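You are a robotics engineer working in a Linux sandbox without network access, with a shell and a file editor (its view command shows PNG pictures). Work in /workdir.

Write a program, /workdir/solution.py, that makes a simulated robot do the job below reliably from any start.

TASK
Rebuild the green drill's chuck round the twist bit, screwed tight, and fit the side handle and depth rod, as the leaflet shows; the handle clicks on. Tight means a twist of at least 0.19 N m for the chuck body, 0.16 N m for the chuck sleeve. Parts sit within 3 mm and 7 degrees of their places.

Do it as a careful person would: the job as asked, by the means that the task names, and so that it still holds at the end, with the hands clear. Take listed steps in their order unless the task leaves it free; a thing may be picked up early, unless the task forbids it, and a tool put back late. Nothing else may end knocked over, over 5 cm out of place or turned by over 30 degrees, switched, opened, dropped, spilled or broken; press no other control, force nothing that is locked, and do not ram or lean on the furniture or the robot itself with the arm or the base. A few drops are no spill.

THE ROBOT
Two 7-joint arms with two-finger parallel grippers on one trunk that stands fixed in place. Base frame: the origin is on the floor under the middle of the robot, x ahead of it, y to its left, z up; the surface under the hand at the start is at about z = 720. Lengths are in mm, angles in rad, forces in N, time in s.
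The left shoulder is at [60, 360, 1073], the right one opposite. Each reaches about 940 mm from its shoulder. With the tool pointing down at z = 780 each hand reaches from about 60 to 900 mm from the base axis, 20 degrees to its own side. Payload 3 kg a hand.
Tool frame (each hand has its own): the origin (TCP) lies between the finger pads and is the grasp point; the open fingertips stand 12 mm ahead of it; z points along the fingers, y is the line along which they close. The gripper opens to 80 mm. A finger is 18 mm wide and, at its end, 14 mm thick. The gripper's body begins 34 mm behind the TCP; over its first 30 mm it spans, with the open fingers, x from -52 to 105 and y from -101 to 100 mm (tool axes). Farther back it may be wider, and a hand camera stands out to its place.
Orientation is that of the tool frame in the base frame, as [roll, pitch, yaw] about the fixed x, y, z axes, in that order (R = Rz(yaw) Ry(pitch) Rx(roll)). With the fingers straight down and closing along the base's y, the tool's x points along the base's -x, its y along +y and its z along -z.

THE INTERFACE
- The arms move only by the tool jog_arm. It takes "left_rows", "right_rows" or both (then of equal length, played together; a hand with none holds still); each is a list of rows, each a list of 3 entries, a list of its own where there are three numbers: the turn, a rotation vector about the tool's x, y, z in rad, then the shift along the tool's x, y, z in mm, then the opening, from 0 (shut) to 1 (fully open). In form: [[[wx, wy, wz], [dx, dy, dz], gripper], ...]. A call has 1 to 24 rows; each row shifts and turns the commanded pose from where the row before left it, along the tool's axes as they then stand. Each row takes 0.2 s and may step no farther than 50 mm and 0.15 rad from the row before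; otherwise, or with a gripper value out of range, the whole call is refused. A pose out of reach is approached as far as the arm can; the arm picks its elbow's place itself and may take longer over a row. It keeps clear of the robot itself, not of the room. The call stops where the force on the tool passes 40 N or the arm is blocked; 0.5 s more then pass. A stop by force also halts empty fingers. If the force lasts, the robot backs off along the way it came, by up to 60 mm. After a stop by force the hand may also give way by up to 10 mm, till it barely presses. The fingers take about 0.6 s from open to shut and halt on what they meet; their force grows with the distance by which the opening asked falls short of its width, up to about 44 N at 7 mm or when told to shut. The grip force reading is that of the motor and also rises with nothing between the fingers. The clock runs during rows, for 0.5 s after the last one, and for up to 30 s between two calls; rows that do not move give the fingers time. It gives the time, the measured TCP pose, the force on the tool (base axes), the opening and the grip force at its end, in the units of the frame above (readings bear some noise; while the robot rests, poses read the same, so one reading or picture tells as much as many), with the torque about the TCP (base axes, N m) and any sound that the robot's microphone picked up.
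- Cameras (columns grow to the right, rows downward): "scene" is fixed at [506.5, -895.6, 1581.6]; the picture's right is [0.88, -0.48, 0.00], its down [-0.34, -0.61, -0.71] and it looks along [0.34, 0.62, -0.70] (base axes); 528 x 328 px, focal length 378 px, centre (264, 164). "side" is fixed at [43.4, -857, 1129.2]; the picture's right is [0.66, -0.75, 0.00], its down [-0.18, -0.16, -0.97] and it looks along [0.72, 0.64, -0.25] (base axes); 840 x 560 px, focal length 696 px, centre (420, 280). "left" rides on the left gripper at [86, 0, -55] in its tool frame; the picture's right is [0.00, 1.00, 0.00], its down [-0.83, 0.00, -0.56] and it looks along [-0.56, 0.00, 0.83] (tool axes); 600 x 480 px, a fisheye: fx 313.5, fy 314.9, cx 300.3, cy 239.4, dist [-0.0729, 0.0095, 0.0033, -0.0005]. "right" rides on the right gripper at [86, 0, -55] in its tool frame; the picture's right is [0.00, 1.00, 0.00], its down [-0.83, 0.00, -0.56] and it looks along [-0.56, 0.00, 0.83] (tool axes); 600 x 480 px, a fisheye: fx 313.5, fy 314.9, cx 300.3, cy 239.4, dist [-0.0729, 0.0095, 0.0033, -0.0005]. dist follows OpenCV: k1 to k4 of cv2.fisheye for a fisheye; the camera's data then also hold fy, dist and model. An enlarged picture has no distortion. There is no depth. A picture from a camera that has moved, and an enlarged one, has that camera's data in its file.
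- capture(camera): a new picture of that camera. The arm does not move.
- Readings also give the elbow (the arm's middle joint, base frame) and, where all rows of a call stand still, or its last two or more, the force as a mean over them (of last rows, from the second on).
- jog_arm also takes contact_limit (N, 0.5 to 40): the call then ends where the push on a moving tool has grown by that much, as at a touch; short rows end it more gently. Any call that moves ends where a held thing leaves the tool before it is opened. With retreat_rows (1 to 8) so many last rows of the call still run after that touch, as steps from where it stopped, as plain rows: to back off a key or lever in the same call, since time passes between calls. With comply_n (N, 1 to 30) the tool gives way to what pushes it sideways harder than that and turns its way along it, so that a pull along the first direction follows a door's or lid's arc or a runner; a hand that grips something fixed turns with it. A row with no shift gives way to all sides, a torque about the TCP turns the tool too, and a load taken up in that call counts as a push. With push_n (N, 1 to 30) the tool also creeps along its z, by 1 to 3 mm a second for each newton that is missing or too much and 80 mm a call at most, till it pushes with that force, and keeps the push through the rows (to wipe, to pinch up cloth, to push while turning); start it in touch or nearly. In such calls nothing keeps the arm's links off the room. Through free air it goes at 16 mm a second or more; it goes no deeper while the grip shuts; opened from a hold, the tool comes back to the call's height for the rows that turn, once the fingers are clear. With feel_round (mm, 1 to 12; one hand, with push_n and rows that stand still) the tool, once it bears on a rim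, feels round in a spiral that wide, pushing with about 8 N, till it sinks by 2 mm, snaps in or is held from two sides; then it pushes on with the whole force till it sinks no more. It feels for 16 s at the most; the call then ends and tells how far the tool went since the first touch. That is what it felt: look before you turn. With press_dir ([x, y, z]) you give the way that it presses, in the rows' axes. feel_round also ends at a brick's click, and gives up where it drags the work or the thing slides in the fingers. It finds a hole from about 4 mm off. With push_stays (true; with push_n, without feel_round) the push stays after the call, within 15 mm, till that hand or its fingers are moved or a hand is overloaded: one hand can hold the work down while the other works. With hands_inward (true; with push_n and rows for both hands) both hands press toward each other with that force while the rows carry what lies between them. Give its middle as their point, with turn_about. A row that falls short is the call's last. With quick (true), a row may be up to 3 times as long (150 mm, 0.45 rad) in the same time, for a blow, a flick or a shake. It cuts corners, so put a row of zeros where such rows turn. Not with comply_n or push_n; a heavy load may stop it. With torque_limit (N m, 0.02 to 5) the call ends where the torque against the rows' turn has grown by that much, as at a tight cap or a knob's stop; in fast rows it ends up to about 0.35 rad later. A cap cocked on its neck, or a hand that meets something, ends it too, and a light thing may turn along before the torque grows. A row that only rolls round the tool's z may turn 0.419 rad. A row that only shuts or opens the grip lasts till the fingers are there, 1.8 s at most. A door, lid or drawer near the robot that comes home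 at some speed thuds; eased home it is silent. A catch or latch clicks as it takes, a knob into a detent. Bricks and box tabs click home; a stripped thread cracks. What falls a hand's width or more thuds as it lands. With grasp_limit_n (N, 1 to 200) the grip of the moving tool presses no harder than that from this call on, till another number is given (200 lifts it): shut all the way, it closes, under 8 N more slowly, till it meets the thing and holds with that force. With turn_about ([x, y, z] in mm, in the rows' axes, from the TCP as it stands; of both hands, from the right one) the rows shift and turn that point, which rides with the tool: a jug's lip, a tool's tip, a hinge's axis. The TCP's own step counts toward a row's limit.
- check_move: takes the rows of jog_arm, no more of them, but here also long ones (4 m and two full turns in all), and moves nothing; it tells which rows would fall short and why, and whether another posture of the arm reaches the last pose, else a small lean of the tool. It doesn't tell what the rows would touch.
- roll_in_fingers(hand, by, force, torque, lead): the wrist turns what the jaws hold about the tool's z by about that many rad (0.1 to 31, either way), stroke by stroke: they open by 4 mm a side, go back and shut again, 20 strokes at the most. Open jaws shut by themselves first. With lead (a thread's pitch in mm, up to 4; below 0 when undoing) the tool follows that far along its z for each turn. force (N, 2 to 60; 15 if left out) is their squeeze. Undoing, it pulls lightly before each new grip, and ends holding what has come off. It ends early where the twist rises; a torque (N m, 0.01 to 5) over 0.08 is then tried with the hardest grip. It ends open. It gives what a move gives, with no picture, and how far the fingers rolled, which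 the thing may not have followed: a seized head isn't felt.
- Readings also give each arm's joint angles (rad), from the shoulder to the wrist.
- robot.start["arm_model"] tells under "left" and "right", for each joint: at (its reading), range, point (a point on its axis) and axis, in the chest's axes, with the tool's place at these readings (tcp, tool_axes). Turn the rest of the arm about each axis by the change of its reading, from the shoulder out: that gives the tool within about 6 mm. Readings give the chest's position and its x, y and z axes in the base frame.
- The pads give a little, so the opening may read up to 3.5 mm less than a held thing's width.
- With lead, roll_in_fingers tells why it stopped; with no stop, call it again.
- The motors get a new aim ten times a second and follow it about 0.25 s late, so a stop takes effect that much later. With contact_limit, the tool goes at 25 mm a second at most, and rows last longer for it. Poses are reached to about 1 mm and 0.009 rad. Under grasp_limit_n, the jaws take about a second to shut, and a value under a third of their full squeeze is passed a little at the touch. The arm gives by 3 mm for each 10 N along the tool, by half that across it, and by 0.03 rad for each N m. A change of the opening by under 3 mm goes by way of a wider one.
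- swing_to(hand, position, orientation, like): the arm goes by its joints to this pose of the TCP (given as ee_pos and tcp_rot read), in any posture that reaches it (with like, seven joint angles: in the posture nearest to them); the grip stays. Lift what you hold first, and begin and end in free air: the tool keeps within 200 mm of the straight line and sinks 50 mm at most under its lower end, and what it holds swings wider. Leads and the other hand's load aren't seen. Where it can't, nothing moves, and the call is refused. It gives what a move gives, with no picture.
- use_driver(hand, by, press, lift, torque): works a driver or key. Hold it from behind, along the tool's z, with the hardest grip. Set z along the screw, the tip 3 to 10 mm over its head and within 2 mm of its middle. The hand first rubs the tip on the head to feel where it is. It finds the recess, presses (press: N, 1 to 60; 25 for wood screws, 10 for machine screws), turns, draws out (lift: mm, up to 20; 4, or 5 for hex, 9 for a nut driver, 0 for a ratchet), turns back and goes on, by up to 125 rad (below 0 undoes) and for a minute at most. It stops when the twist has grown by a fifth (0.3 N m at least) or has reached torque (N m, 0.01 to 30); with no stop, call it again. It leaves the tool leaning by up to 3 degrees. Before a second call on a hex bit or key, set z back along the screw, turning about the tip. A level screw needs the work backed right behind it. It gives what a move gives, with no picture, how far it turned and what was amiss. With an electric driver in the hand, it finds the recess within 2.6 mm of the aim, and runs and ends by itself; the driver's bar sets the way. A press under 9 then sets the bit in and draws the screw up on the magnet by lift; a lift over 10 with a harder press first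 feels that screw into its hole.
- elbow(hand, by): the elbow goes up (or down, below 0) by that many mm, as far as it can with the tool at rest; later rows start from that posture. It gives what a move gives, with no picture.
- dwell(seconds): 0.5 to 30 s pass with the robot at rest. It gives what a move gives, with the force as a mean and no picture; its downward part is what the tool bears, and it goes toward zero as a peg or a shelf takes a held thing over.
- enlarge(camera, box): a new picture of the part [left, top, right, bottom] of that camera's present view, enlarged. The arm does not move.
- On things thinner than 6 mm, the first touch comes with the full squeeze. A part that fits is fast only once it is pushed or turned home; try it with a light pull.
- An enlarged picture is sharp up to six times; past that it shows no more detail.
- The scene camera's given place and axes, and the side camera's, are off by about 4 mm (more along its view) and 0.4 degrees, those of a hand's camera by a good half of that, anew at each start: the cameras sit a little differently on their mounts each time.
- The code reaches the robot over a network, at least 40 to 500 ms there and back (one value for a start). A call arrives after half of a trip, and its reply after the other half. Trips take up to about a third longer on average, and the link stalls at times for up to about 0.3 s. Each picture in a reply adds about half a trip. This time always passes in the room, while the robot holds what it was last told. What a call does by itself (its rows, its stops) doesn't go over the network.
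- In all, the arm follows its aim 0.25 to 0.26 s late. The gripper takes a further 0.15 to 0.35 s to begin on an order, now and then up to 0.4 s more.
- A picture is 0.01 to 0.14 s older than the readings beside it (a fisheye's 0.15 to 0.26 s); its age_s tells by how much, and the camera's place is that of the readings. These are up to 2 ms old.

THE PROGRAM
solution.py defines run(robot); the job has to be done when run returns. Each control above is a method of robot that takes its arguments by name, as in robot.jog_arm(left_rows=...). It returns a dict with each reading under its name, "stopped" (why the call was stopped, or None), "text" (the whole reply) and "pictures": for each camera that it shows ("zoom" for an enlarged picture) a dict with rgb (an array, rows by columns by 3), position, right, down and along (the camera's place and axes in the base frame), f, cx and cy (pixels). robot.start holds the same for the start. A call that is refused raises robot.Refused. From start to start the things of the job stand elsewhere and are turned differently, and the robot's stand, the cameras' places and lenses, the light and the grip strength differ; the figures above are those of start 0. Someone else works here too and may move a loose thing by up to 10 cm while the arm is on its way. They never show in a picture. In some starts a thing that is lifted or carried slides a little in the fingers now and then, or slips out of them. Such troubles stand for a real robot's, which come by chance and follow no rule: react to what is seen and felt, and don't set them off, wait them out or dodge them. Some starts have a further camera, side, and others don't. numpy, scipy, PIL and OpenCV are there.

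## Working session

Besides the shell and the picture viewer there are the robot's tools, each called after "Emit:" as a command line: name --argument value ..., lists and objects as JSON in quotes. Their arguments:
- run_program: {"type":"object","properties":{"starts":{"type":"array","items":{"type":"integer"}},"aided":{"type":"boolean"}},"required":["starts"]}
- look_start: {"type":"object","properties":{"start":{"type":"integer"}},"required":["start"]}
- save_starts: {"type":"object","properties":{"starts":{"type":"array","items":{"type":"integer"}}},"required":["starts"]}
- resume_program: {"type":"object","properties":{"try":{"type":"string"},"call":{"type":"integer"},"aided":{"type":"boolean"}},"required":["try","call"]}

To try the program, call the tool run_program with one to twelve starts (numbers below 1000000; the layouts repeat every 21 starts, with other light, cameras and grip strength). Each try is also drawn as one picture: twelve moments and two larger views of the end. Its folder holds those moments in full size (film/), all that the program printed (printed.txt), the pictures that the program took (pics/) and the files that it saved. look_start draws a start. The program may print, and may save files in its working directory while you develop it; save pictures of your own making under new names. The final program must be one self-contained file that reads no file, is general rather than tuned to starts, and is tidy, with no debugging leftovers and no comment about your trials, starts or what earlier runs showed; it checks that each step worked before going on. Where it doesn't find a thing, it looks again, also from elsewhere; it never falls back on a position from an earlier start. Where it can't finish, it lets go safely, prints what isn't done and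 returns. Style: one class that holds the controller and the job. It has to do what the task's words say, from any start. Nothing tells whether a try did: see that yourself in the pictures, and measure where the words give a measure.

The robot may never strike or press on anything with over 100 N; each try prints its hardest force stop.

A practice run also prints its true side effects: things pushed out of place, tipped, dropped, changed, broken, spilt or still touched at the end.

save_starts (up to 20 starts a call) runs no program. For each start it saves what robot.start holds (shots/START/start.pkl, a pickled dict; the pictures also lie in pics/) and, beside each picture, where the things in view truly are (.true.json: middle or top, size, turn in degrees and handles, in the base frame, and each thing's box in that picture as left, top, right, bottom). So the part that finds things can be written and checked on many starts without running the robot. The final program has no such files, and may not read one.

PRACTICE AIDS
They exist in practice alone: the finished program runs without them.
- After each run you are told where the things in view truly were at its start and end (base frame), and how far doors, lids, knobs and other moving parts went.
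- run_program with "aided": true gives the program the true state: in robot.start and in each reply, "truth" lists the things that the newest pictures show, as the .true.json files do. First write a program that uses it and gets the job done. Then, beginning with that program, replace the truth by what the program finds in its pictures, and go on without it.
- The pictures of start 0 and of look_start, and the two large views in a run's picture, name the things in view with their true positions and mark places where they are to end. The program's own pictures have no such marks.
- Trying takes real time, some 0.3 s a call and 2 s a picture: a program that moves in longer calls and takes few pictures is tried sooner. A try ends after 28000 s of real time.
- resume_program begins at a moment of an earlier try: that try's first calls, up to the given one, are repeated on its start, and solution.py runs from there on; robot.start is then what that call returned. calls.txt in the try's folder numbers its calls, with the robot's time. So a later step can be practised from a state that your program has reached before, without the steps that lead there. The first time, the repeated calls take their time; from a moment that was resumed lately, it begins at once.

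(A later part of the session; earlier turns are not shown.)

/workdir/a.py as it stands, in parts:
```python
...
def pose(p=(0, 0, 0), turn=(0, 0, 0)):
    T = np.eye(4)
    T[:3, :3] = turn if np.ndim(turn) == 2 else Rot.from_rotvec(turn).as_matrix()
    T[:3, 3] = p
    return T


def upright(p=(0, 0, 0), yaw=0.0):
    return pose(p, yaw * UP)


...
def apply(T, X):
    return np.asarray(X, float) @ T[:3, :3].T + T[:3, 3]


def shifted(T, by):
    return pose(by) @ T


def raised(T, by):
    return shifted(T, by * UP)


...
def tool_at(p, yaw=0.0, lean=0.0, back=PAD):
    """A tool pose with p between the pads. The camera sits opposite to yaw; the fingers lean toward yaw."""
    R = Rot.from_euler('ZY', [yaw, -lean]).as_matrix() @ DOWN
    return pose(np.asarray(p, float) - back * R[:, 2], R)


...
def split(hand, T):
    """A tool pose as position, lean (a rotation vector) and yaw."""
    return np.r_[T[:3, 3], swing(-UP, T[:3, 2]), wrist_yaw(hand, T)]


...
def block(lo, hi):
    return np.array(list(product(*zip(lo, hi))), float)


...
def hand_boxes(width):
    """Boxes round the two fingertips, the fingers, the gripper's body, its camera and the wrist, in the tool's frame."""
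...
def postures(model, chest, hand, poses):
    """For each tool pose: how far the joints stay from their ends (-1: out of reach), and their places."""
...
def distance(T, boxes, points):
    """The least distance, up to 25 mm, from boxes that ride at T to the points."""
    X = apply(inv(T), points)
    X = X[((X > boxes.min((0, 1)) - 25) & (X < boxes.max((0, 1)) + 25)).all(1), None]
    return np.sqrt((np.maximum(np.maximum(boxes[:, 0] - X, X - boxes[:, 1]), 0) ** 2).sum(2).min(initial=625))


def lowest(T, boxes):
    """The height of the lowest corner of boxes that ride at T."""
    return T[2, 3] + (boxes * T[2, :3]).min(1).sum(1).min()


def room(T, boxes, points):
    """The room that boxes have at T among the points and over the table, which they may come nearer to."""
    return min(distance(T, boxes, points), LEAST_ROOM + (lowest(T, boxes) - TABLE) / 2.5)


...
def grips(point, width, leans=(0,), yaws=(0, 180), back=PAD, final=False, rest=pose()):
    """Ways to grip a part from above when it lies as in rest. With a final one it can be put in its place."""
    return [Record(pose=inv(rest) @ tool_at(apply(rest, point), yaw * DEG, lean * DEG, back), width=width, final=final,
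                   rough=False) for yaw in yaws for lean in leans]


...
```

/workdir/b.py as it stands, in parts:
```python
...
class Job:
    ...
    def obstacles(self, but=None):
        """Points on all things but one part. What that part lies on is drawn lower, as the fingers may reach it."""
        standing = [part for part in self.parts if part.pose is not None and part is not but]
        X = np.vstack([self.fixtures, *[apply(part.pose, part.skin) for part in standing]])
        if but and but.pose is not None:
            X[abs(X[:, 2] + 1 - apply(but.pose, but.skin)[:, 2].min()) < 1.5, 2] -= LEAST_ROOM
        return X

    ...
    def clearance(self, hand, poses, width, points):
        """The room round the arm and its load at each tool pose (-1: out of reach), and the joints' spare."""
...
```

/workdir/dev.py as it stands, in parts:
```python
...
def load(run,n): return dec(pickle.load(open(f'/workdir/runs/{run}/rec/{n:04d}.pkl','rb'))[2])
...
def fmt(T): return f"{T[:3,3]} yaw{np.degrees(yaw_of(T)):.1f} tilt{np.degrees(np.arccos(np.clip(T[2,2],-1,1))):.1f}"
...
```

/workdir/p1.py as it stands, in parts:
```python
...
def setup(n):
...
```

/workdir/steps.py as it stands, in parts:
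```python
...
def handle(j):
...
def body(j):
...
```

```bash
cd /workdir && cat > p5.py <<'EOF'
from p1 import *
j=setup(20); h=j.handle
print(len(h.grips)); print(fmt(h.pose))
pts=j.obstacles(h)
allg = grips((-62, 0, 16), 30, (-29, 0, 19)) + grips((-118, 0, 16), 30, (-45, -35,-25,0,20, 30))+ grips((-128, 0, 16), 30, (-45, -35,-25,0,20, 30))
for g in allg:
    T=h.pose@g.pose
    print(np.round(split('left',T)/([1]*3+[DEG]*4)), 'self %.1f'%distance(g.pose,hand_boxes(g.width)[2:],h.skin), [np.round(j.clearance(hd,[raised(T,b) for b in (0,32,45)],g.width+22,pts),2).tolist() for hd in SIDE])
EOF
python p5.py; ls runs | grep start20; ls runs | grep start41
```

```text
30
[866.14  86.19 720.  ] yaw13.0 tilt0.0
[808.  73. 739.  -7.  28.   0.  13.] self 8.6 [[[-1.0, -1.0, -1.0], [-1.0, -1.0, -1.0]], [[-1.0, -1.0, -1.0], [-1.0, -1.0, -1.0]]]
[806.  72. 740.   0.   0.   0.  13.] self 10.1 [[[-1.0, -1.0, -1.0], [-1.0, -1.0, -1.0]], [[-1.0, 0.0, 0.0], [-1.0, 0.14, 0.2]]]
[805.  72. 740.   4. -19.   0.  13.] self 8.9 [[[-1.0, -1.0, -1.0], [-1.0, -1.0, -1.0]], [[0.0, 0.0, 0.0], [0.69, 0.74, 0.76]]]
[ 804.   72.  739.    7.  -28.    0. -167.] self 4.7 [[[0.0, 0.0, 0.0], [0.28, 0.4, 0.44]], [[0.0, 0.0, 0.0], [0.81, 0.86, 0.88]]]
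[ 806.   72.  740.    0.    0.    0. -167.] self 10.1 [[[-1.0, -1.0, -1.0], [-1.0, -1.0, -1.0]], [[-1.0, 0.0, 0.0], [-1.0, 0.14, 0.19]]]
[ 807.   73.  740.   -4.   19.    0. -167.] self 9.0 [[[-1.0, -1.0, -1.0], [-1.0, -1.0, -1.0]], [[-1.0, -1.0, -1.0], [-1.0, -1.0, -1.0]]]
[754.  60. 739. -10.  44.   0.  13.] self 0.0 [[[-1.0, -1.0, -1.0], [-1.0, -1.0, -1.0]], [[-1.0, -1.0, -1.0], [-1.0, -1.0, -1.0]]]
[753.  60. 739.  -8.  34.   0.  13.] self 0.0 [[[-1.0, -1.0, -1.0], [-1.0, -1.0, -1.0]], [[-1.0, -1.0, -1.0], [-1.0, -1.0, -1.0]]]
[753.  60. 739.  -6.  24.   0.  13.] self 8.8 [[[-1.0, -1.0, -1.0], [-1.0, -1.0, -1.0]], [[-1.0, -1.0, -1.0], [-1.0, -1.0, -1.0]]]
[751.  60. 740.   0.   0.   0.  13.] self 10.1 [[[-1.0, -1.0, -1.0], [-1.0, -1.0, -1.0]], [[0.0, 0.0, 0.0], [0.69, 0.73, 0.74]]]
[750.  59. 740.   4. -19.   0.  13.] self 8.9 [[[0.0, 0.0, 0.0], [0.68, 0.74, 0.76]], [[0.0, 0.0, 0.0], [0.91, 0.94, 0.96]]]
[749.  59. 739.   7. -29.   0.  13.] self 8.5 [[[0.0, 0.0, 0.0], [0.73, 0.75, 0.76]], [[0.0, 0.0, 0.0], [0.73, 0.75, 0.77]]]
[ 749.   59.  739.   10.  -44.    0. -167.] self 8.2 [[[0.0, 0.0, 0.0], [0.39, 0.4, 0.41]], [[0.0, 0.0, 0.0], [0.55, 0.56, 0.57]]]
[ 749.   59.  739.    8.  -34.    0. -167.] self 8.3 [[[0.0, 0.0, 0.0], [0.6, 0.62, 0.63]], [[0.0, 0.0, 0.0], [0.65, 0.67, 0.68]]]
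[ 750.   59.  739.    6.  -24.    0. -167.] self 8.7 [[[0.0, 0.0, 0.0], [0.76, 0.81, 0.83]], [[0.0, 0.0, 0.0], [0.82, 0.85, 0.86]]]
[ 751.   60.  740.    0.    0.    0. -167.] self 10.1 [[[-1.0, -1.0, -1.0], [-1.0, -1.0, -1.0]], [[0.0, 0.0, 0.0], [0.69, 0.73, 0.74]]]
[ 752.   60.  740.   -4.   19.    0. -167.] self 9.0 [[[-1.0, -1.0, -1.0], [-1.0, -1.0, -1.0]], [[-1.0, -1.0, -1.0], [-1.0, -1.0, -1.0]]]
[ 753.   60.  739.   -7.   29.    0. -167.] self 0.0 [[[-1.0, -1.0, -1.0], [-1.0, -1.0, -1.0]], [[-1.0, -1.0, -1.0], [-1.0, -1.0, -1.0]]]
[744.  58. 739. -10.  44.   0.  13.] self 0.0 [[[-1.0, -1.0, -1.0], [-1.0, -1.0, -1.0]], [[-1.0, -1.0, -1.0], [-1.0, -1.0, -1.0]]]
[744.  58. 739.  -8.  34.   0.  13.] self 0.0 [[[-1.0, -1.0, -1.0], [-1.0, -1.0, -1.0]], [[-1.0, -1.0, -1.0], [-1.0, -1.0, -1.0]]]
[743.  58. 739.  -6.  24.   0.  13.] self 8.7 [[[-1.0, -1.0, -1.0], [-1.0, -1.0, -1.0]], [[-1.0, -1.0, -1.0], [-1.0, -1.0, -1.0]]]
[741.  57. 740.   0.   0.   0.  13.] self 10.1 [[[-1.0, 0.0, 0.0], [-1.0, 0.15, 0.2]], [[0.0, 0.0, 0.0], [0.75, 0.79, 0.8]]]
[740.  57. 740.   4. -19.   0.  13.] self 9.5 [[[0.0, 0.0, 0.0], [0.75, 0.81, 0.82]], [[0.0, 0.0, 0.0], [0.89, 0.93, 0.94]]]
[740.  57. 739.   7. -29.   0.  13.] self 9.2 [[[0.0, 0.0, 0.0], [0.7, 0.72, 0.73]], [[0.0, 0.0, 0.0], [0.71, 0.74, 0.75]]]
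[ 739.   57.  739.   10.  -44.    0. -167.] self 9.0 [[[0.0, 0.0, 0.0], [0.37, 0.38, 0.39]], [[0.0, 0.0, 0.0], [0.55, 0.57, 0.57]]]
[ 739.   57.  739.    8.  -34.    0. -167.] self 9.1 [[[0.0, 0.0, 0.0], [0.58, 0.6, 0.61]], [[0.0, 0.0, 0.0], [0.63, 0.66, 0.67]]]
[ 740.   57.  739.    6.  -24.    0. -167.] self 9.4 [[[0.0, 0.0, 0.0], [0.82, 0.85, 0.86]], [[0.0, 0.0, 0.0], [0.8, 0.83, 0.84]]]
[ 741.   57.  740.    0.    0.    0. -167.] self 10.1 [[[-1.0, 0.0, 0.0], [-1.0, 0.15, 0.2]], [[0.0, 0.0, 0.0], [0.75, 0.79, 0.8]]]
[ 743.   58.  740.   -4.   19.    0. -167.] self 9.0 [[[-1.0, -1.0, -1.0], [-1.0, -1.0, -1.0]], [[-1.0, -1.0, -1.0], [-1.0, -1.0, -1.0]]]
[ 743.   58.  739.   -7.   29.    0. -167.] self 0.0 [[[-1.0, -1.0, -1.0], [-1.0, -1.0, -1.0]], [[-1.0, -1.0, -1.0], [-1.0, -1.0, -1.0]]]
016_start20
```

Emit:
look_start --start 20

```text
time: 0.0
left_ee_pos: [494.7, 247.2, 1159.6]
left_tcp_rot: [-3.142, 0.0, -3.142]
left_ft_force: [-1.3, 0.1, -0.4]
left_moment: [-0.04, 0.0, 0.0]
left_width: 80.0
left_finger_force: 0.1
left_joint angles: [0.119, -0.351, 0.119, 2.211, 0.042, 1.279, 0.218]
left_elbow: [26.4, 354.4, 1399.2]
right_ee_pos: [606.9, -210.4, 1164.3]
right_tcp_rot: [3.142, 0.0, -3.142]
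right_ft_force: [0.0, 0.3, 0.4]
right_moment: [-0.02, -0.01, 0.01]
right_width: 79.8
right_finger_force: 0.1
right_joint angles: [0.178, 0.012, 0.087, 1.813, -0.002, 1.316, 0.267]
right_elbow: [145.1, -337.3, 1387.0]
chest position: [0.3, 0.1, 1073.0]
chest axes: [[1.0, 0.0004, 0.0], [-0.0004, 1.0, 0.0], [0.0, 0.0, 1.0]]
pictures: runs/020_start20/pics/000_scene.png, runs/020_start20/pics/000_right.png, runs/020_start20/pics/000_left.png, runs/020_start20/pics/000_side.png
```

View /workdir/runs/020_start20/pics/000_scene.png

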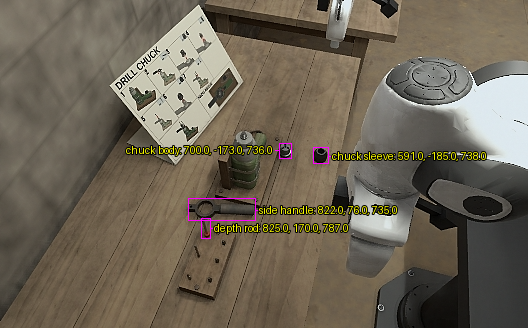

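```bash
cd /workdir && grep -n "plan\|Trouble\|END\|fit 1[0-9] \|fit 2[0-9] " runs/016_start20/log.txt | head -20; cat runs/016_start20/printed.txt | head
```

```text
6:  fit 10 calibrate X [ 493.15  248.24 1161.57] yaw-180.0 tilt180.0 share=0.93 
9:  fit 16 find_fixtures DRILL [779.48 -31.45 940.  ] yaw-89.7 tilt0.0 share=0.80 
10:  fit 16 find_fixtures RACK [799.71 229.03 754.4 ] yaw-90.0 tilt0.0 share=0.88 
11:  fit 16 find_fixtures LEAFLET [ 963.9  -231.95  719.91] yaw-100.2 tilt0.0 share=1.00 
12:  fit 17 spot HANDLE [ 712.29 -180.49  719.99] yaw-90.3 tilt0.0 share=0.36 err[-109.5 -211.2   -0.1] true yaw13.0 tilt0 z[720.0, 750.0]
13:  fit 18 spot HANDLE [ 586.23 -189.89  720.  ] yaw-170.0 tilt0.0 share=0.27 err[-191.2 -258.1   -0. ] true yaw13.0 tilt0 z[720.0, 750.0]
14:  fit 19 spot HANDLE [763.55 143.48 719.99] yaw-90.1 tilt0.0 share=0.36 err[-58.4 112.7  -0.1] true yaw13.0 tilt0 z[720.0, 750.0]
15:  fit 20 spot BODY [ 594.11 -187.81  719.  ] yaw0.0 tilt0.0 share=0.36 err[-105.9  -14.8   -0. ] true yaw-74.0 tilt0 z[720.0, 753.0]
16:  fit 21 spot BODY [ 701.16 -172.9   719.08] yaw0.0 tilt0.0 share=0.91 err[1.2 0.1 0.1] true yaw-74.0 tilt0 z[720.0, 753.0]
17:  fit 22 spot SLEEVE [ 591.49 -185.44  719.98] yaw0.0 tilt0.0 share=0.96 err[ 0.5 -0.4 -0. ] true yaw-120.0 tilt0 z[720.0, 756.0]
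18:  fit 23 spot HANDLE [866.07  85.12 719.93] yaw12.6 tilt0.0 share=0.97 err[-0.1 -0.7 -0.1] true yaw13.0 tilt0 z[720.0, 750.0]
21:  fit 28 look_closely RACK [800.57 230.15 753.79] yaw-90.0 tilt0.0 share=0.80 
25:>>> 32 Trouble: the side handle cannot be gripped where it lies.
26:>>> 32 Trouble: the side handle cannot be gripped where it lies.
27:>>> 32 Trouble: the side handle cannot be gripped where it lies.
28:>>> 32 Trouble: the side handle cannot be gripped where it lies.
29:>>> 32 Trouble: the side handle cannot be gripped where it lies.
30:>>> 32 Trouble: the side handle cannot be gripped where it lies.
33:END t 82.9 cpu 46.006921915
#32 t=0 Trouble: the side handle cannot be gripped where it lies.
#32 t=0 Trouble: the side handle cannot be gripped where it lies.
#32 t=0 Trouble: the side handle cannot be gripped where it lies.
#32 t=0 Trouble: the side handle cannot be gripped where it lies.
#32 t=0 Trouble: the side handle cannot be gripped where it lies.
#32 t=0 Trouble: the side handle cannot be gripped where it lies.
#33 t=82.9 Not fitted: side handle, chuck body, chuck jaw, twist bit, chuck sleeve, depth rod; the side handle cannot be gripped where it lies.
```

```bash
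cd /workdir && cat > p5.py <<'EOF'
from p1 import *
j=setup(20); h=j.handle
pts=j.obstacles(h)
allg = grips((-118, 0, 16), 30, (-52,-45),[0,180])+ grips((-128, 0, 16), 30, (-52,-45, 30,34))+grips((-122, 0, 16), 30, (-52,-45,30,34))
for g in allg:
    T=h.pose@g.pose; B=hand_boxes(52)
    print(np.round(split('left',T)/([1]*3+[DEG]*4)), 'self %.1f'%distance(g.pose,hand_boxes(g.width)[2:],h.skin), [round(distance(T,B[i:i+1],pts)) for i in range(len(B))], lowest(T,B)-720,[np.round(j.clearance(hd,[raised(T,b) for b in (0,32,45)],g.width+22,pts),2).tolist() for hd in ['left']])
EOF
python p5.py; grep -n "118" old/a_0*.py | head
```

```text
[754.  60. 738. -12.  51.   0.  13.] self 0.0 [0, 25, 1, 25, 0, 25, 0, 0, 12, 25, 25, 25, 0, 0, 25, 17, 24] 4.068786054074735 [[[-1.0, -1.0, -1.0], [-1.0, -1.0, -1.0]]]
[754.  60. 739. -10.  44.   0.  13.] self 0.0 [0, 25, 3, 25, 0, 25, 0, 0, 14, 25, 25, 25, 0, 0, 25, 14, 23] 3.9791847198287087 [[[-1.0, -1.0, -1.0], [-1.0, -1.0, -1.0]]]
[ 748.   59.  738.   12.  -51.    0. -167.] self 8.2 [25, 0, 25, 1, 25, 4, 0, 25, 25, 25, 25, 25, 25, 25, 25, 25, 25] 4.068786054074735 [[[-1.0, -1.0, -1.0], [-1.0, -1.0, -1.0]]]
[ 749.   59.  739.   10.  -44.    0. -167.] self 8.2 [25, 0, 25, 3, 25, 3, 0, 25, 25, 25, 25, 25, 25, 25, 25, 25, 25] 3.9791847198287087 [[[0.0, 0.0, 0.0], [0.55, 0.56, 0.57]]]
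[744.  58. 738. -12.  51.   0.  13.] self 0.0 [0, 25, 1, 25, 0, 25, 0, 0, 10, 25, 25, 25, 0, 0, 25, 14, 23] 4.068786054074735 [[[-1.0, -1.0, -1.0], [-1.0, -1.0, -1.0]]]
[744.  58. 739. -10.  44.   0.  13.] self 0.0 [0, 25, 3, 25, 0, 25, 0, 0, 12, 25, 25, 25, 0, 0, 25, 13, 23] 3.9791847198287087 [[[-1.0, -1.0, -1.0], [-1.0, -1.0, -1.0]]]
[740.  57. 739.   7. -29.   0.  13.] self 9.2 [0, 25, 6, 25, 4, 25, 0, 25, 25, 25, 25, 25, 25, 25, 25, 25, 25] 4.388784067832262 [[[0.0, 0.0, 0.0], [0.71, 0.74, 0.75]]]
[739.  57. 739.   8. -33.   0.  13.] self 9.1 [0, 25, 5, 25, 4, 25, 0, 25, 25, 25, 25, 25, 25, 25, 25, 25, 25] 4.2000409537807855 [[[0.0, 0.0, 0.0], [0.65, 0.67, 0.69]]]
[ 739.   57.  738.   12.  -51.    0. -167.] self 8.9 [25, 0, 25, 2, 25, 6, 0, 25, 25, 25, 25, 25, 25, 25, 25, 25, 25] 4.068786054074735 [[[-1.0, -1.0, -1.0], [-1.0, -1.0, -1.0]]]
[ 739.   57.  739.   10.  -44.    0. -167.] self 9.0 [25, 0, 25, 3, 25, 6, 0, 25, 25, 25, 25, 25, 25, 25, 25, 25, 25] 3.9791847198287087 [[[0.0, 0.0, 0.0], [0.55, 0.57, 0.57]]]
[ 743.   58.  739.   -7.   29.    0. -167.] self 0.0 [25, 0, 25, 5, 25, 0, 0, 0, 25, 25, 25, 25, 18, 0, 25, 8, 15] 4.388784067832262 [[[-1.0, -1.0, -1.0], [-1.0, -1.0, -1.0]]]
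[ 743.   58.  739.   -8.   33.    0. -167.] self 0.0 [25, 0, 25, 5, 25, 0, 0, 0, 25, 23, 25, 25, 18, 0, 25, 12, 17] 4.2000409537807855 [[[-1.0, -1.0, -1.0], [-1.0, -1.0, -1.0]]]
[750.  59. 738. -12.  51.   0.  13.] self 0.0 [0, 25, 2, 25, 0, 25, 0, 0, 12, 25, 25, 25, 0, 0, 25, 16, 24] 4.068786054074735 [[[-1.0, -1.0, -1.0], [-1.0, -1.0, -1.0]]]
[750.  59. 739. -10.  44.   0.  13.] self 0.0 [0, 25, 3, 25, 0, 25, 0, 0, 14, 25, 25, 25, 0, 0, 25, 13, 23] 3.9791847198287087 [[[-1.0, -1.0, -1.0], [-1.0, -1.0, -1.0]]]
[745.  58. 739.   7. -29.   0.  13.] self 8.5 [0, 25, 6, 25, 1, 25, 0, 25, 25, 25, 25, 25, 25, 25, 25, 25, 25] 4.388784067832262 [[[0.0, 0.0, 0.0], [0.72, 0.75, 0.76]]]
[745.  58. 739.   8. -33.   0.  13.] self 8.3 [0, 25, 5, 25, 2, 25, 0, 25, 25, 25, 25, 25, 25, 25, 25, 25, 25] 4.2000409537807855 [[[0.0, 0.0, 0.0], [0.66, 0.68, 0.69]]]
[ 744.   58.  738.   12.  -51.    0. -167.] self 8.2 [25, 0, 25, 1, 25, 5, 0, 25, 25, 25, 25, 25, 25, 25, 25, 25, 25] 4.068786054074735 [[[-1.0, -1.0, -1.0], [-1.0, -1.0, -1.0]]]
[ 745.   58.  739.   10.  -44.    0. -167.] self 8.2 [25, 0, 25, 3, 25, 4, 0, 25, 25, 25, 25, 25, 25, 25, 25, 25, 25] 3.9791847198287087 [[[0.0, 0.0, 0.0], [0.55, 0.57, 0.57]]]
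[ 749.   59.  739.   -7.   29.    0. -167.] self 0.0 [25, 0, 25, 5, 25, 0, 0, 0, 25, 25, 25, 25, 18, 0, 25, 12, 17] 4.388784067832262 [[[-1.0, -1.0, -1.0], [-1.0, -1.0, -1.0]]]
[ 749.   59.  739.   -8.   33.    0. -167.] self 0.0 [25, 0, 25, 5, 25, 0, 0, 0, 25, 24, 25, 25, 18, 0, 25, 13, 18] 4.2000409537807855 [[[-1.0, -1.0, -1.0], [-1.0, -1.0, -1.0]]]
old/a_019.py:583:    handle += grips((-62, 0, 16), 30, (-45, -20, 0, 20, 35)) + grips((-118, 0, 16), 30, (-45, 0, 30))
```

```bash
cd /workdir && cat > p6.py <<'EOF'
from p1 import *
j=setup(4); s=j.sleeve; print(s.pose[:3,3])
j.handle.pose=j.drill@pose((0,0,-21.6)); j.body.pose=upright(j.drill[:3,3]+4*UP); j.bit.pose=raised(j.body.pose,18)
for k in j.jaws: k.pose=None
if len(sys.argv)>1: j.handle.pose=j.body.pose=j.bit.pose=None
pts=j.obstacles(s); rng=np.random.default_rng(0); B=hand_boxes(52)
res=[]
for it in range(40000):
    az=rng.uniform(-90,120)*DEG; lean=rng.uniform(10,75)*DEG; roll=rng.uniform(-180,180)*DEG; h=rng.uniform(8,32); back=rng.uniform(3,11)
    T=tool_at(s.pose[:3,3]+h*UP,az,lean,back)@upright(yaw=roll)
    if abs(T[2,1])>.6 or lowest(T,B)<721: continue
    r=room(T,B,pts)
    if r>1: res.append((r,az/DEG,lean/DEG,roll/DEG,h,back,np.degrees(np.arcsin(T[2,1])),T))
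print(len(res))
for hand in SIDE:
    R,S=j.clearance(hand,[r[-1] for r in res],52,pts)
    ok=[(R[i],S[i],*res[i][1:-1]) for i in range(len(res)) if R[i]>0]
    print(hand,len(ok))
    for o in sorted(ok,key=lambda o:abs(o[-1]))[:25]: print(np.round(o,2))
EOF
export OMP_NUM_THREADS=1 OPENBLAS_NUM_THREADS=1; time python p6.py
```

```text
[ 882. -126.  720.]
35
right 0
left 0
real	3m14.741s
user	2m28.965s
sys	0m41.678s
```

View /workdir/shots/4/pics/000_scene.png

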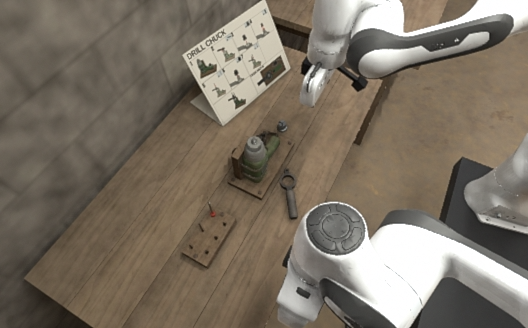

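```bash
cd /workdir && ls runs | grep -E "start(4|25|46)$"; cat shots/4/pics/000_scene.true.json | python -c "
import json,sys
for t in json.load(sys.stdin)['things']: print({k:t[k] for k in t if k in('name','centre','size','yaw')})"; ls shots/4/pics; grep -n "fit\|plan\|Trouble" runs/01[6-8]_start4/log.txt | head -30
```

```text
013_start25
017_start4
{'name': 'chuck jaw', 'centre': [775.0, 231.0, 761.0], 'size': [10.0, 6.0, 32.0], 'yaw': -90.0}
{'name': 'chuck jaw', 'centre': [775.0, 181.0, 761.0], 'size': [10.0, 6.0, 32.0], 'yaw': -90.0}
{'name': 'chuck jaw', 'centre': [775.0, 131.0, 761.0], 'size': [10.0, 6.0, 32.0], 'yaw': -90.0}
{'name': 'lacing twist bit', 'centre': [825.0, 180.0, 772.0], 'size': [6.0, 6.0, 93.0], 'yaw': -90.0}
{'name': 'depth rod', 'centre': [825.0, 120.0, 787.0], 'size': [15.0, 15.0, 125.0], 'yaw': -90.0}
{'name': 'side handle', 'centre': [647.0, -76.0, 735.0], 'size': [186.0, 58.0, 30.0], 'yaw': -56.0}
{'name': 'chuck body', 'centre': [797.0, -316.0, 736.0], 'size': [39.0, 39.0, 33.0], 'yaw': 0.0}
{'name': 'chuck sleeve', 'centre': [882.0, -126.0, 738.0], 'size': [43.0, 43.0, 36.0], 'yaw': 10.0}
000_left.json
000_left.png
000_left.true.json
000_right.json
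000_right.png
000_right.true.json
000_scene.json
000_scene.png
000_scene.true.json
000_side.json
000_side.png
000_side.true.jsongrep: runs/01[6-8]_start4/log.txt: No such file or directory
```

View /workdir/shots/4/pics/000_right.png

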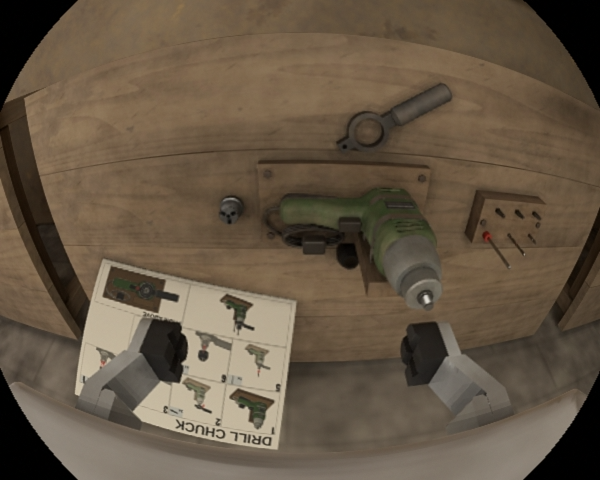

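```bash
cd /workdir && cat > p6.py <<'EOF'
from p1 import *
n=int(sys.argv[1]); j=setup(n)
if n==4:
    s=j.sleeve
    j.handle.pose=j.drill@pose((0,0,-21.6)); j.body.pose=upright(j.drill[:3,3]+4*UP); j.bit.pose=raised(j.body.pose,18)
    for k in j.jaws: k.pose=None
    tops=[apply(s.pose,(0,0,36))]
else:
    s=j.handle; tops=[apply(s.pose,(x,0,30)) for x in (-60,-90,-120)]
pts=j.obstacles(s); pts=pts[np.linalg.norm(pts-tops[0],axis=1)<350]
res=[]
for top,w,az,lean,roll in product(tops,(0,80),range(-60,91,15),(0,8,16,24,32,40),range(0,360,15)):
    if lean==0 and az: continue
    R=Rot.from_rotvec(lean*DEG*np.array([np.sin(az*DEG),-np.cos(az*DEG),0])).as_matrix()@tool_at((0,0,0),roll*DEG)[:3,:3]
    for side in (-1,1):
        T=pose(turn=R); B=hand_boxes(w); tip=apply(T,(0,side*(w/2+7),12.3)); T=shifted(T,top-tip)
        if lowest(T,B)<721: continue
        res.append((w,az,lean,roll,side,top[0],T))
print(len(res))
for hand in SIDE:
  ok=[]
  for w in (0,80):
    rr=[r for r in res if r[0]==w]
    R,S=j.clearance(hand,[r[-1] for r in rr],w,pts)
    ok+=[(R[i],S[i],*rr[i][:-1]) for i in range(len(rr)) if R[i]>0]
  print(hand,len(ok))
  for o in sorted(ok,key=lambda o:-o[0])[:25]: print(np.round(o,2))
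EOF
export OMP_NUM_THREADS=1 OPENBLAS_NUM_THREADS=1; time python p6.py 4 > tmp/a4.txt & time python p6.py 20 > tmp/a20.txt; wait; cat tmp/a4.txt tmp/a20.txt
```

```text
4848
right 0
left 0
14148
right 792
[ 15.     0.    80.     0.     0.   270.     1.   749.21]
[ 14.06   0.34   0.   -30.    16.   330.    -1.   749.21]
[ 14.06   0.24  80.   -60.    16.   300.     1.   749.21]
[ 13.88   0.49   0.   -15.    16.   330.    -1.   749.21]
[ 13.77   0.26   0.   -30.    16.   300.    -1.   749.21]
[ 13.62   0.     0.   -45.    24.   315.    -1.   749.21]
[ 13.62   0.37   0.   -45.    24.   315.     1.   749.21]
[ 13.62   0.59   0.   -30.    24.   330.     1.   749.21]
[ 13.62   0.18  80.   -60.    24.   300.     1.   778.45]
[ 13.62   0.16  80.   -60.    24.   300.     1.   749.21]
[ 13.62   0.39  80.   -45.    24.   315.     1.   749.21]
[ 13.48   0.26   0.   -45.    16.   300.     1.   749.21]
[ 13.35   0.     0.   -45.    24.   300.    -1.   749.21]
[ 13.35   0.36   0.   -45.    24.   330.     1.   749.21]
[ 13.35   0.41   0.   -30.    24.   315.    -1.   749.21]
[ 13.35   0.63   0.   -15.    24.   330.    -1.   749.21]
[ 13.35   0.44  80.   -60.    24.   315.     1.   749.21]
[ 13.25   0.    80.   -15.    24.   285.    -1.   749.21]
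[ 13.25   0.23  80.     0.    24.   300.    -1.   749.21]
[ 13.25   0.     0.   -15.    24.   285.    -1.   749.21]
[ 13.2    0.     0.   -45.    32.   315.    -1.   749.21]
[ 13.2    0.34   0.   -45.    32.   315.     1.   749.21]
[ 13.2    0.54   0.   -30.    32.   330.     1.   749.21]
[ 13.2    0.8    0.   -15.    32.   165.    -1.   749.21]
[ 13.2    0.72   0.   -15.    32.   165.     1.   749.21]
left 1698
[ 15.     0.71  80.     0.     0.   255.     1.   807.68]
[ 15.     1.01  80.     0.     0.   270.     1.   749.21]
[ 15.     0.46  80.     0.     0.   300.    -1.   749.21]
[ 14.53   0.4   80.   -60.     8.   300.    -1.   778.45]
[ 14.53   0.67  80.   -60.     8.   300.    -1.   749.21]
[ 14.47   0.44  80.    15.     8.   300.    -1.   778.45]
[ 14.43   0.46  80.   -45.     8.   300.    -1.   778.45]
[ 14.43   0.7   80.   -45.     8.   300.    -1.   749.21]
[ 14.43   0.4    0.   -60.     8.   285.    -1.   807.68]
[ 14.4    0.48  80.     0.     8.   300.    -1.   778.45]
[ 14.4    0.71  80.     0.     8.   300.    -1.   749.21]
[ 14.38   0.49  80.   -30.     8.   300.    -1.   778.45]
[ 14.38   0.72  80.   -30.     8.   300.    -1.   749.21]
[ 14.38   0.45   0.   -45.     8.   285.    -1.   807.68]
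[ 14.37   0.5   80.   -15.     8.   300.    -1.   778.45]
[ 14.37   0.73  80.   -15.     8.   300.    -1.   749.21]
[ 14.06   0.69   0.   -60.    16.   300.     1.   807.68]
[ 14.06   0.99   0.   -60.    16.   300.     1.   749.21]
[ 14.06   0.95   0.   -45.    16.   315.    -1.   749.21]
[ 14.06   0.91   0.   -30.    16.   330.    -1.   749.21]
[ 14.06   0.92  80.   -60.    16.   300.     1.   749.21]
[ 13.96   0.66  80.    15.    16.   300.    -1.   778.45]
[ 13.88   0.96   0.   -60.    16.   285.    -1.   749.21]
[ 13.88   0.95   0.   -45.    16.   300.    -1.   749.21]
[ 13.88   0.91   0.   -15.    16.   330.    -1.   749.21]
real	0m53.593s
user	0m40.010s
sys	0m9.172s

real	3m27.751s
user	3m50.048s
sys	0m10.325s
```

```bash
cd /workdir && cat > p7.py <<'EOF'
from p1 import *
j=setup(4); s=j.sleeve
pts=j.obstacles(s); top=apply(s.pose,(0,0,36)); pts=pts[np.linalg.norm(pts-top,axis=1)<300]
rng=np.random.default_rng(0)
res=[]
for it in range(60000):
    w=80*(rng.random()<.7); az=rng.uniform(-30,110); lean=rng.uniform(0,70); roll=rng.uniform(0,360); side=rng.choice([-1,1])
    R=Rot.from_rotvec(lean*DEG*np.array([np.sin(az*DEG),-np.cos(az*DEG),0])).as_matrix()@tool_at((0,0,0),roll*DEG)[:3,:3]
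    T=pose(turn=R); B=hand_boxes(w); c=apply(T,block(B[(side+1)//2][0],B[(side+1)//2][1])); tip=c[c[:,2].argmin()]; T=shifted(T,top-tip-3*UP)
    if lowest(T,B)<721: continue
    res.append((w,az,lean,roll,side,T))
S,J=j.postures('right',[r[-1] for r in res]); print(len(res),(S>=0).sum())
out=[]; tree=cKDTree(pts); pts2=pts[::2]
for i in np.flatnonzero(S>=0):
    T=res[i][-1]; B=hand_boxes(res[i][0]); X=apply(inv(T),pts2)[:,None]; X=X[(abs(X[:,0,:2])<130).all(1)&(X[:,0,2]<30)]
    d=np.maximum(B[:,0]-X,X-B[:,1]); sd=np.where(d.max(2)>0,np.linalg.norm(np.maximum(d,0),axis=2),d.max(2)).min(0)
    arm=np.vstack([np.linspace(J[i,4],end,6) for end in (apply(T,(0,0,-207)),J[i,3])])
    out.append((sd.min(),sd.argmin(),tree.query(arm)[0].min()-62,S[i],*res[i][:-1]))
for o in sorted(out,key=lambda o:-o[0])[:30]: print(np.round(o,2))
EOF
export OMP_NUM_THREADS=1 OPENBLAS_NUM_THREADS=1; time python p7.py
```

```text
44240 16228
[ -0.59   6.    20.34   0.2   80.   -11.65  14.49 170.46  -1.  ]
[ -0.79   6.    24.65   0.    80.    10.98  15.27 175.78  -1.  ]
[ -1.65   6.    30.63   0.09  80.    19.73  14.24 168.43  -1.  ]
[ -2.32  15.    21.86   0.    80.     7.28  14.61 172.94  -1.  ]
[ -2.49  15.    21.76   0.21  80.     8.04  15.36 169.53  -1.  ]
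[ -2.98  15.    15.18   0.21  80.   -17.41  14.89 169.11  -1.  ]
[ -3.14   6.    20.26   0.1   80.   -10.68  16.09 178.81  -1.  ]
[ -3.53   5.    24.22   0.22  80.    11.63  14.77 166.05  -1.  ]
[ -3.75   9.    19.05   0.19  80.   -11.43  16.07 355.61   1.  ]
[ -3.76   6.    31.99   0.16  80.    21.1   15.27 169.69  -1.  ]
[ -3.91  15.    11.9    0.29  80.   -20.32  14.14 161.01  -1.  ]
[ -3.99   6.    35.92   0.08  80.    25.66  15.92 173.79  -1.  ]
[ -4.02   9.    15.21   0.13  80.   -24.8   10.77 336.08   1.  ]
[ -4.07  15.    19.09   0.16  80.     4.31  15.31 171.44  -1.  ]
[ -4.18   6.    51.3    0.14  80.    50.11  24.53 179.33  -1.  ]
[ -4.22   6.    28.23   0.14  80.    15.48  17.08 179.45  -1.  ]
[ -4.24   5.    31.41   0.    80.    21.81  13.07 164.91  -1.  ]
[ -4.34   9.    24.53   0.16  80.    -5.99  15.27 355.8    1.  ]
[ -4.34  16.    11.84   0.2   80.   -27.44  10.98 152.81  -1.  ]
[ -4.44   9.    16.3    0.22  80.   -16.26  14.44 347.4    1.  ]
[ -4.54   6.    16.15   0.3   80.   -12.81  16.46 170.82  -1.  ]
[ -4.59   6.    35.66   0.23  80.    24.11  18.22 177.06  -1.  ]
[ -4.64   6.    37.11   0.    80.    28.04  15.1  170.88  -1.  ]
[ -4.67   6.    41.69   0.25  80.    30.9   19.62 177.43  -1.  ]
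[ -4.84   1.     7.74   0.25  80.   -26.12  14.51 161.24  -1.  ]
[ -4.84   5.    32.04   0.    80.    28.32  10.91 153.72  -1.  ]
[ -5.     6.    28.8    0.19  80.    16.15  17.56 179.22  -1.  ]
[ -5.02  15.     5.95   0.19  80.   -28.97  15.14 164.41  -1.  ]
[ -5.06   4.    64.09   0.12  80.    94.32  46.74 252.03   1.  ]
[ -5.24   6.    18.48   0.44  80.     8.73  17.64 156.92  -1.  ]
real	5m5.302s
user	4m56.673s
sys	0m1.536s
```

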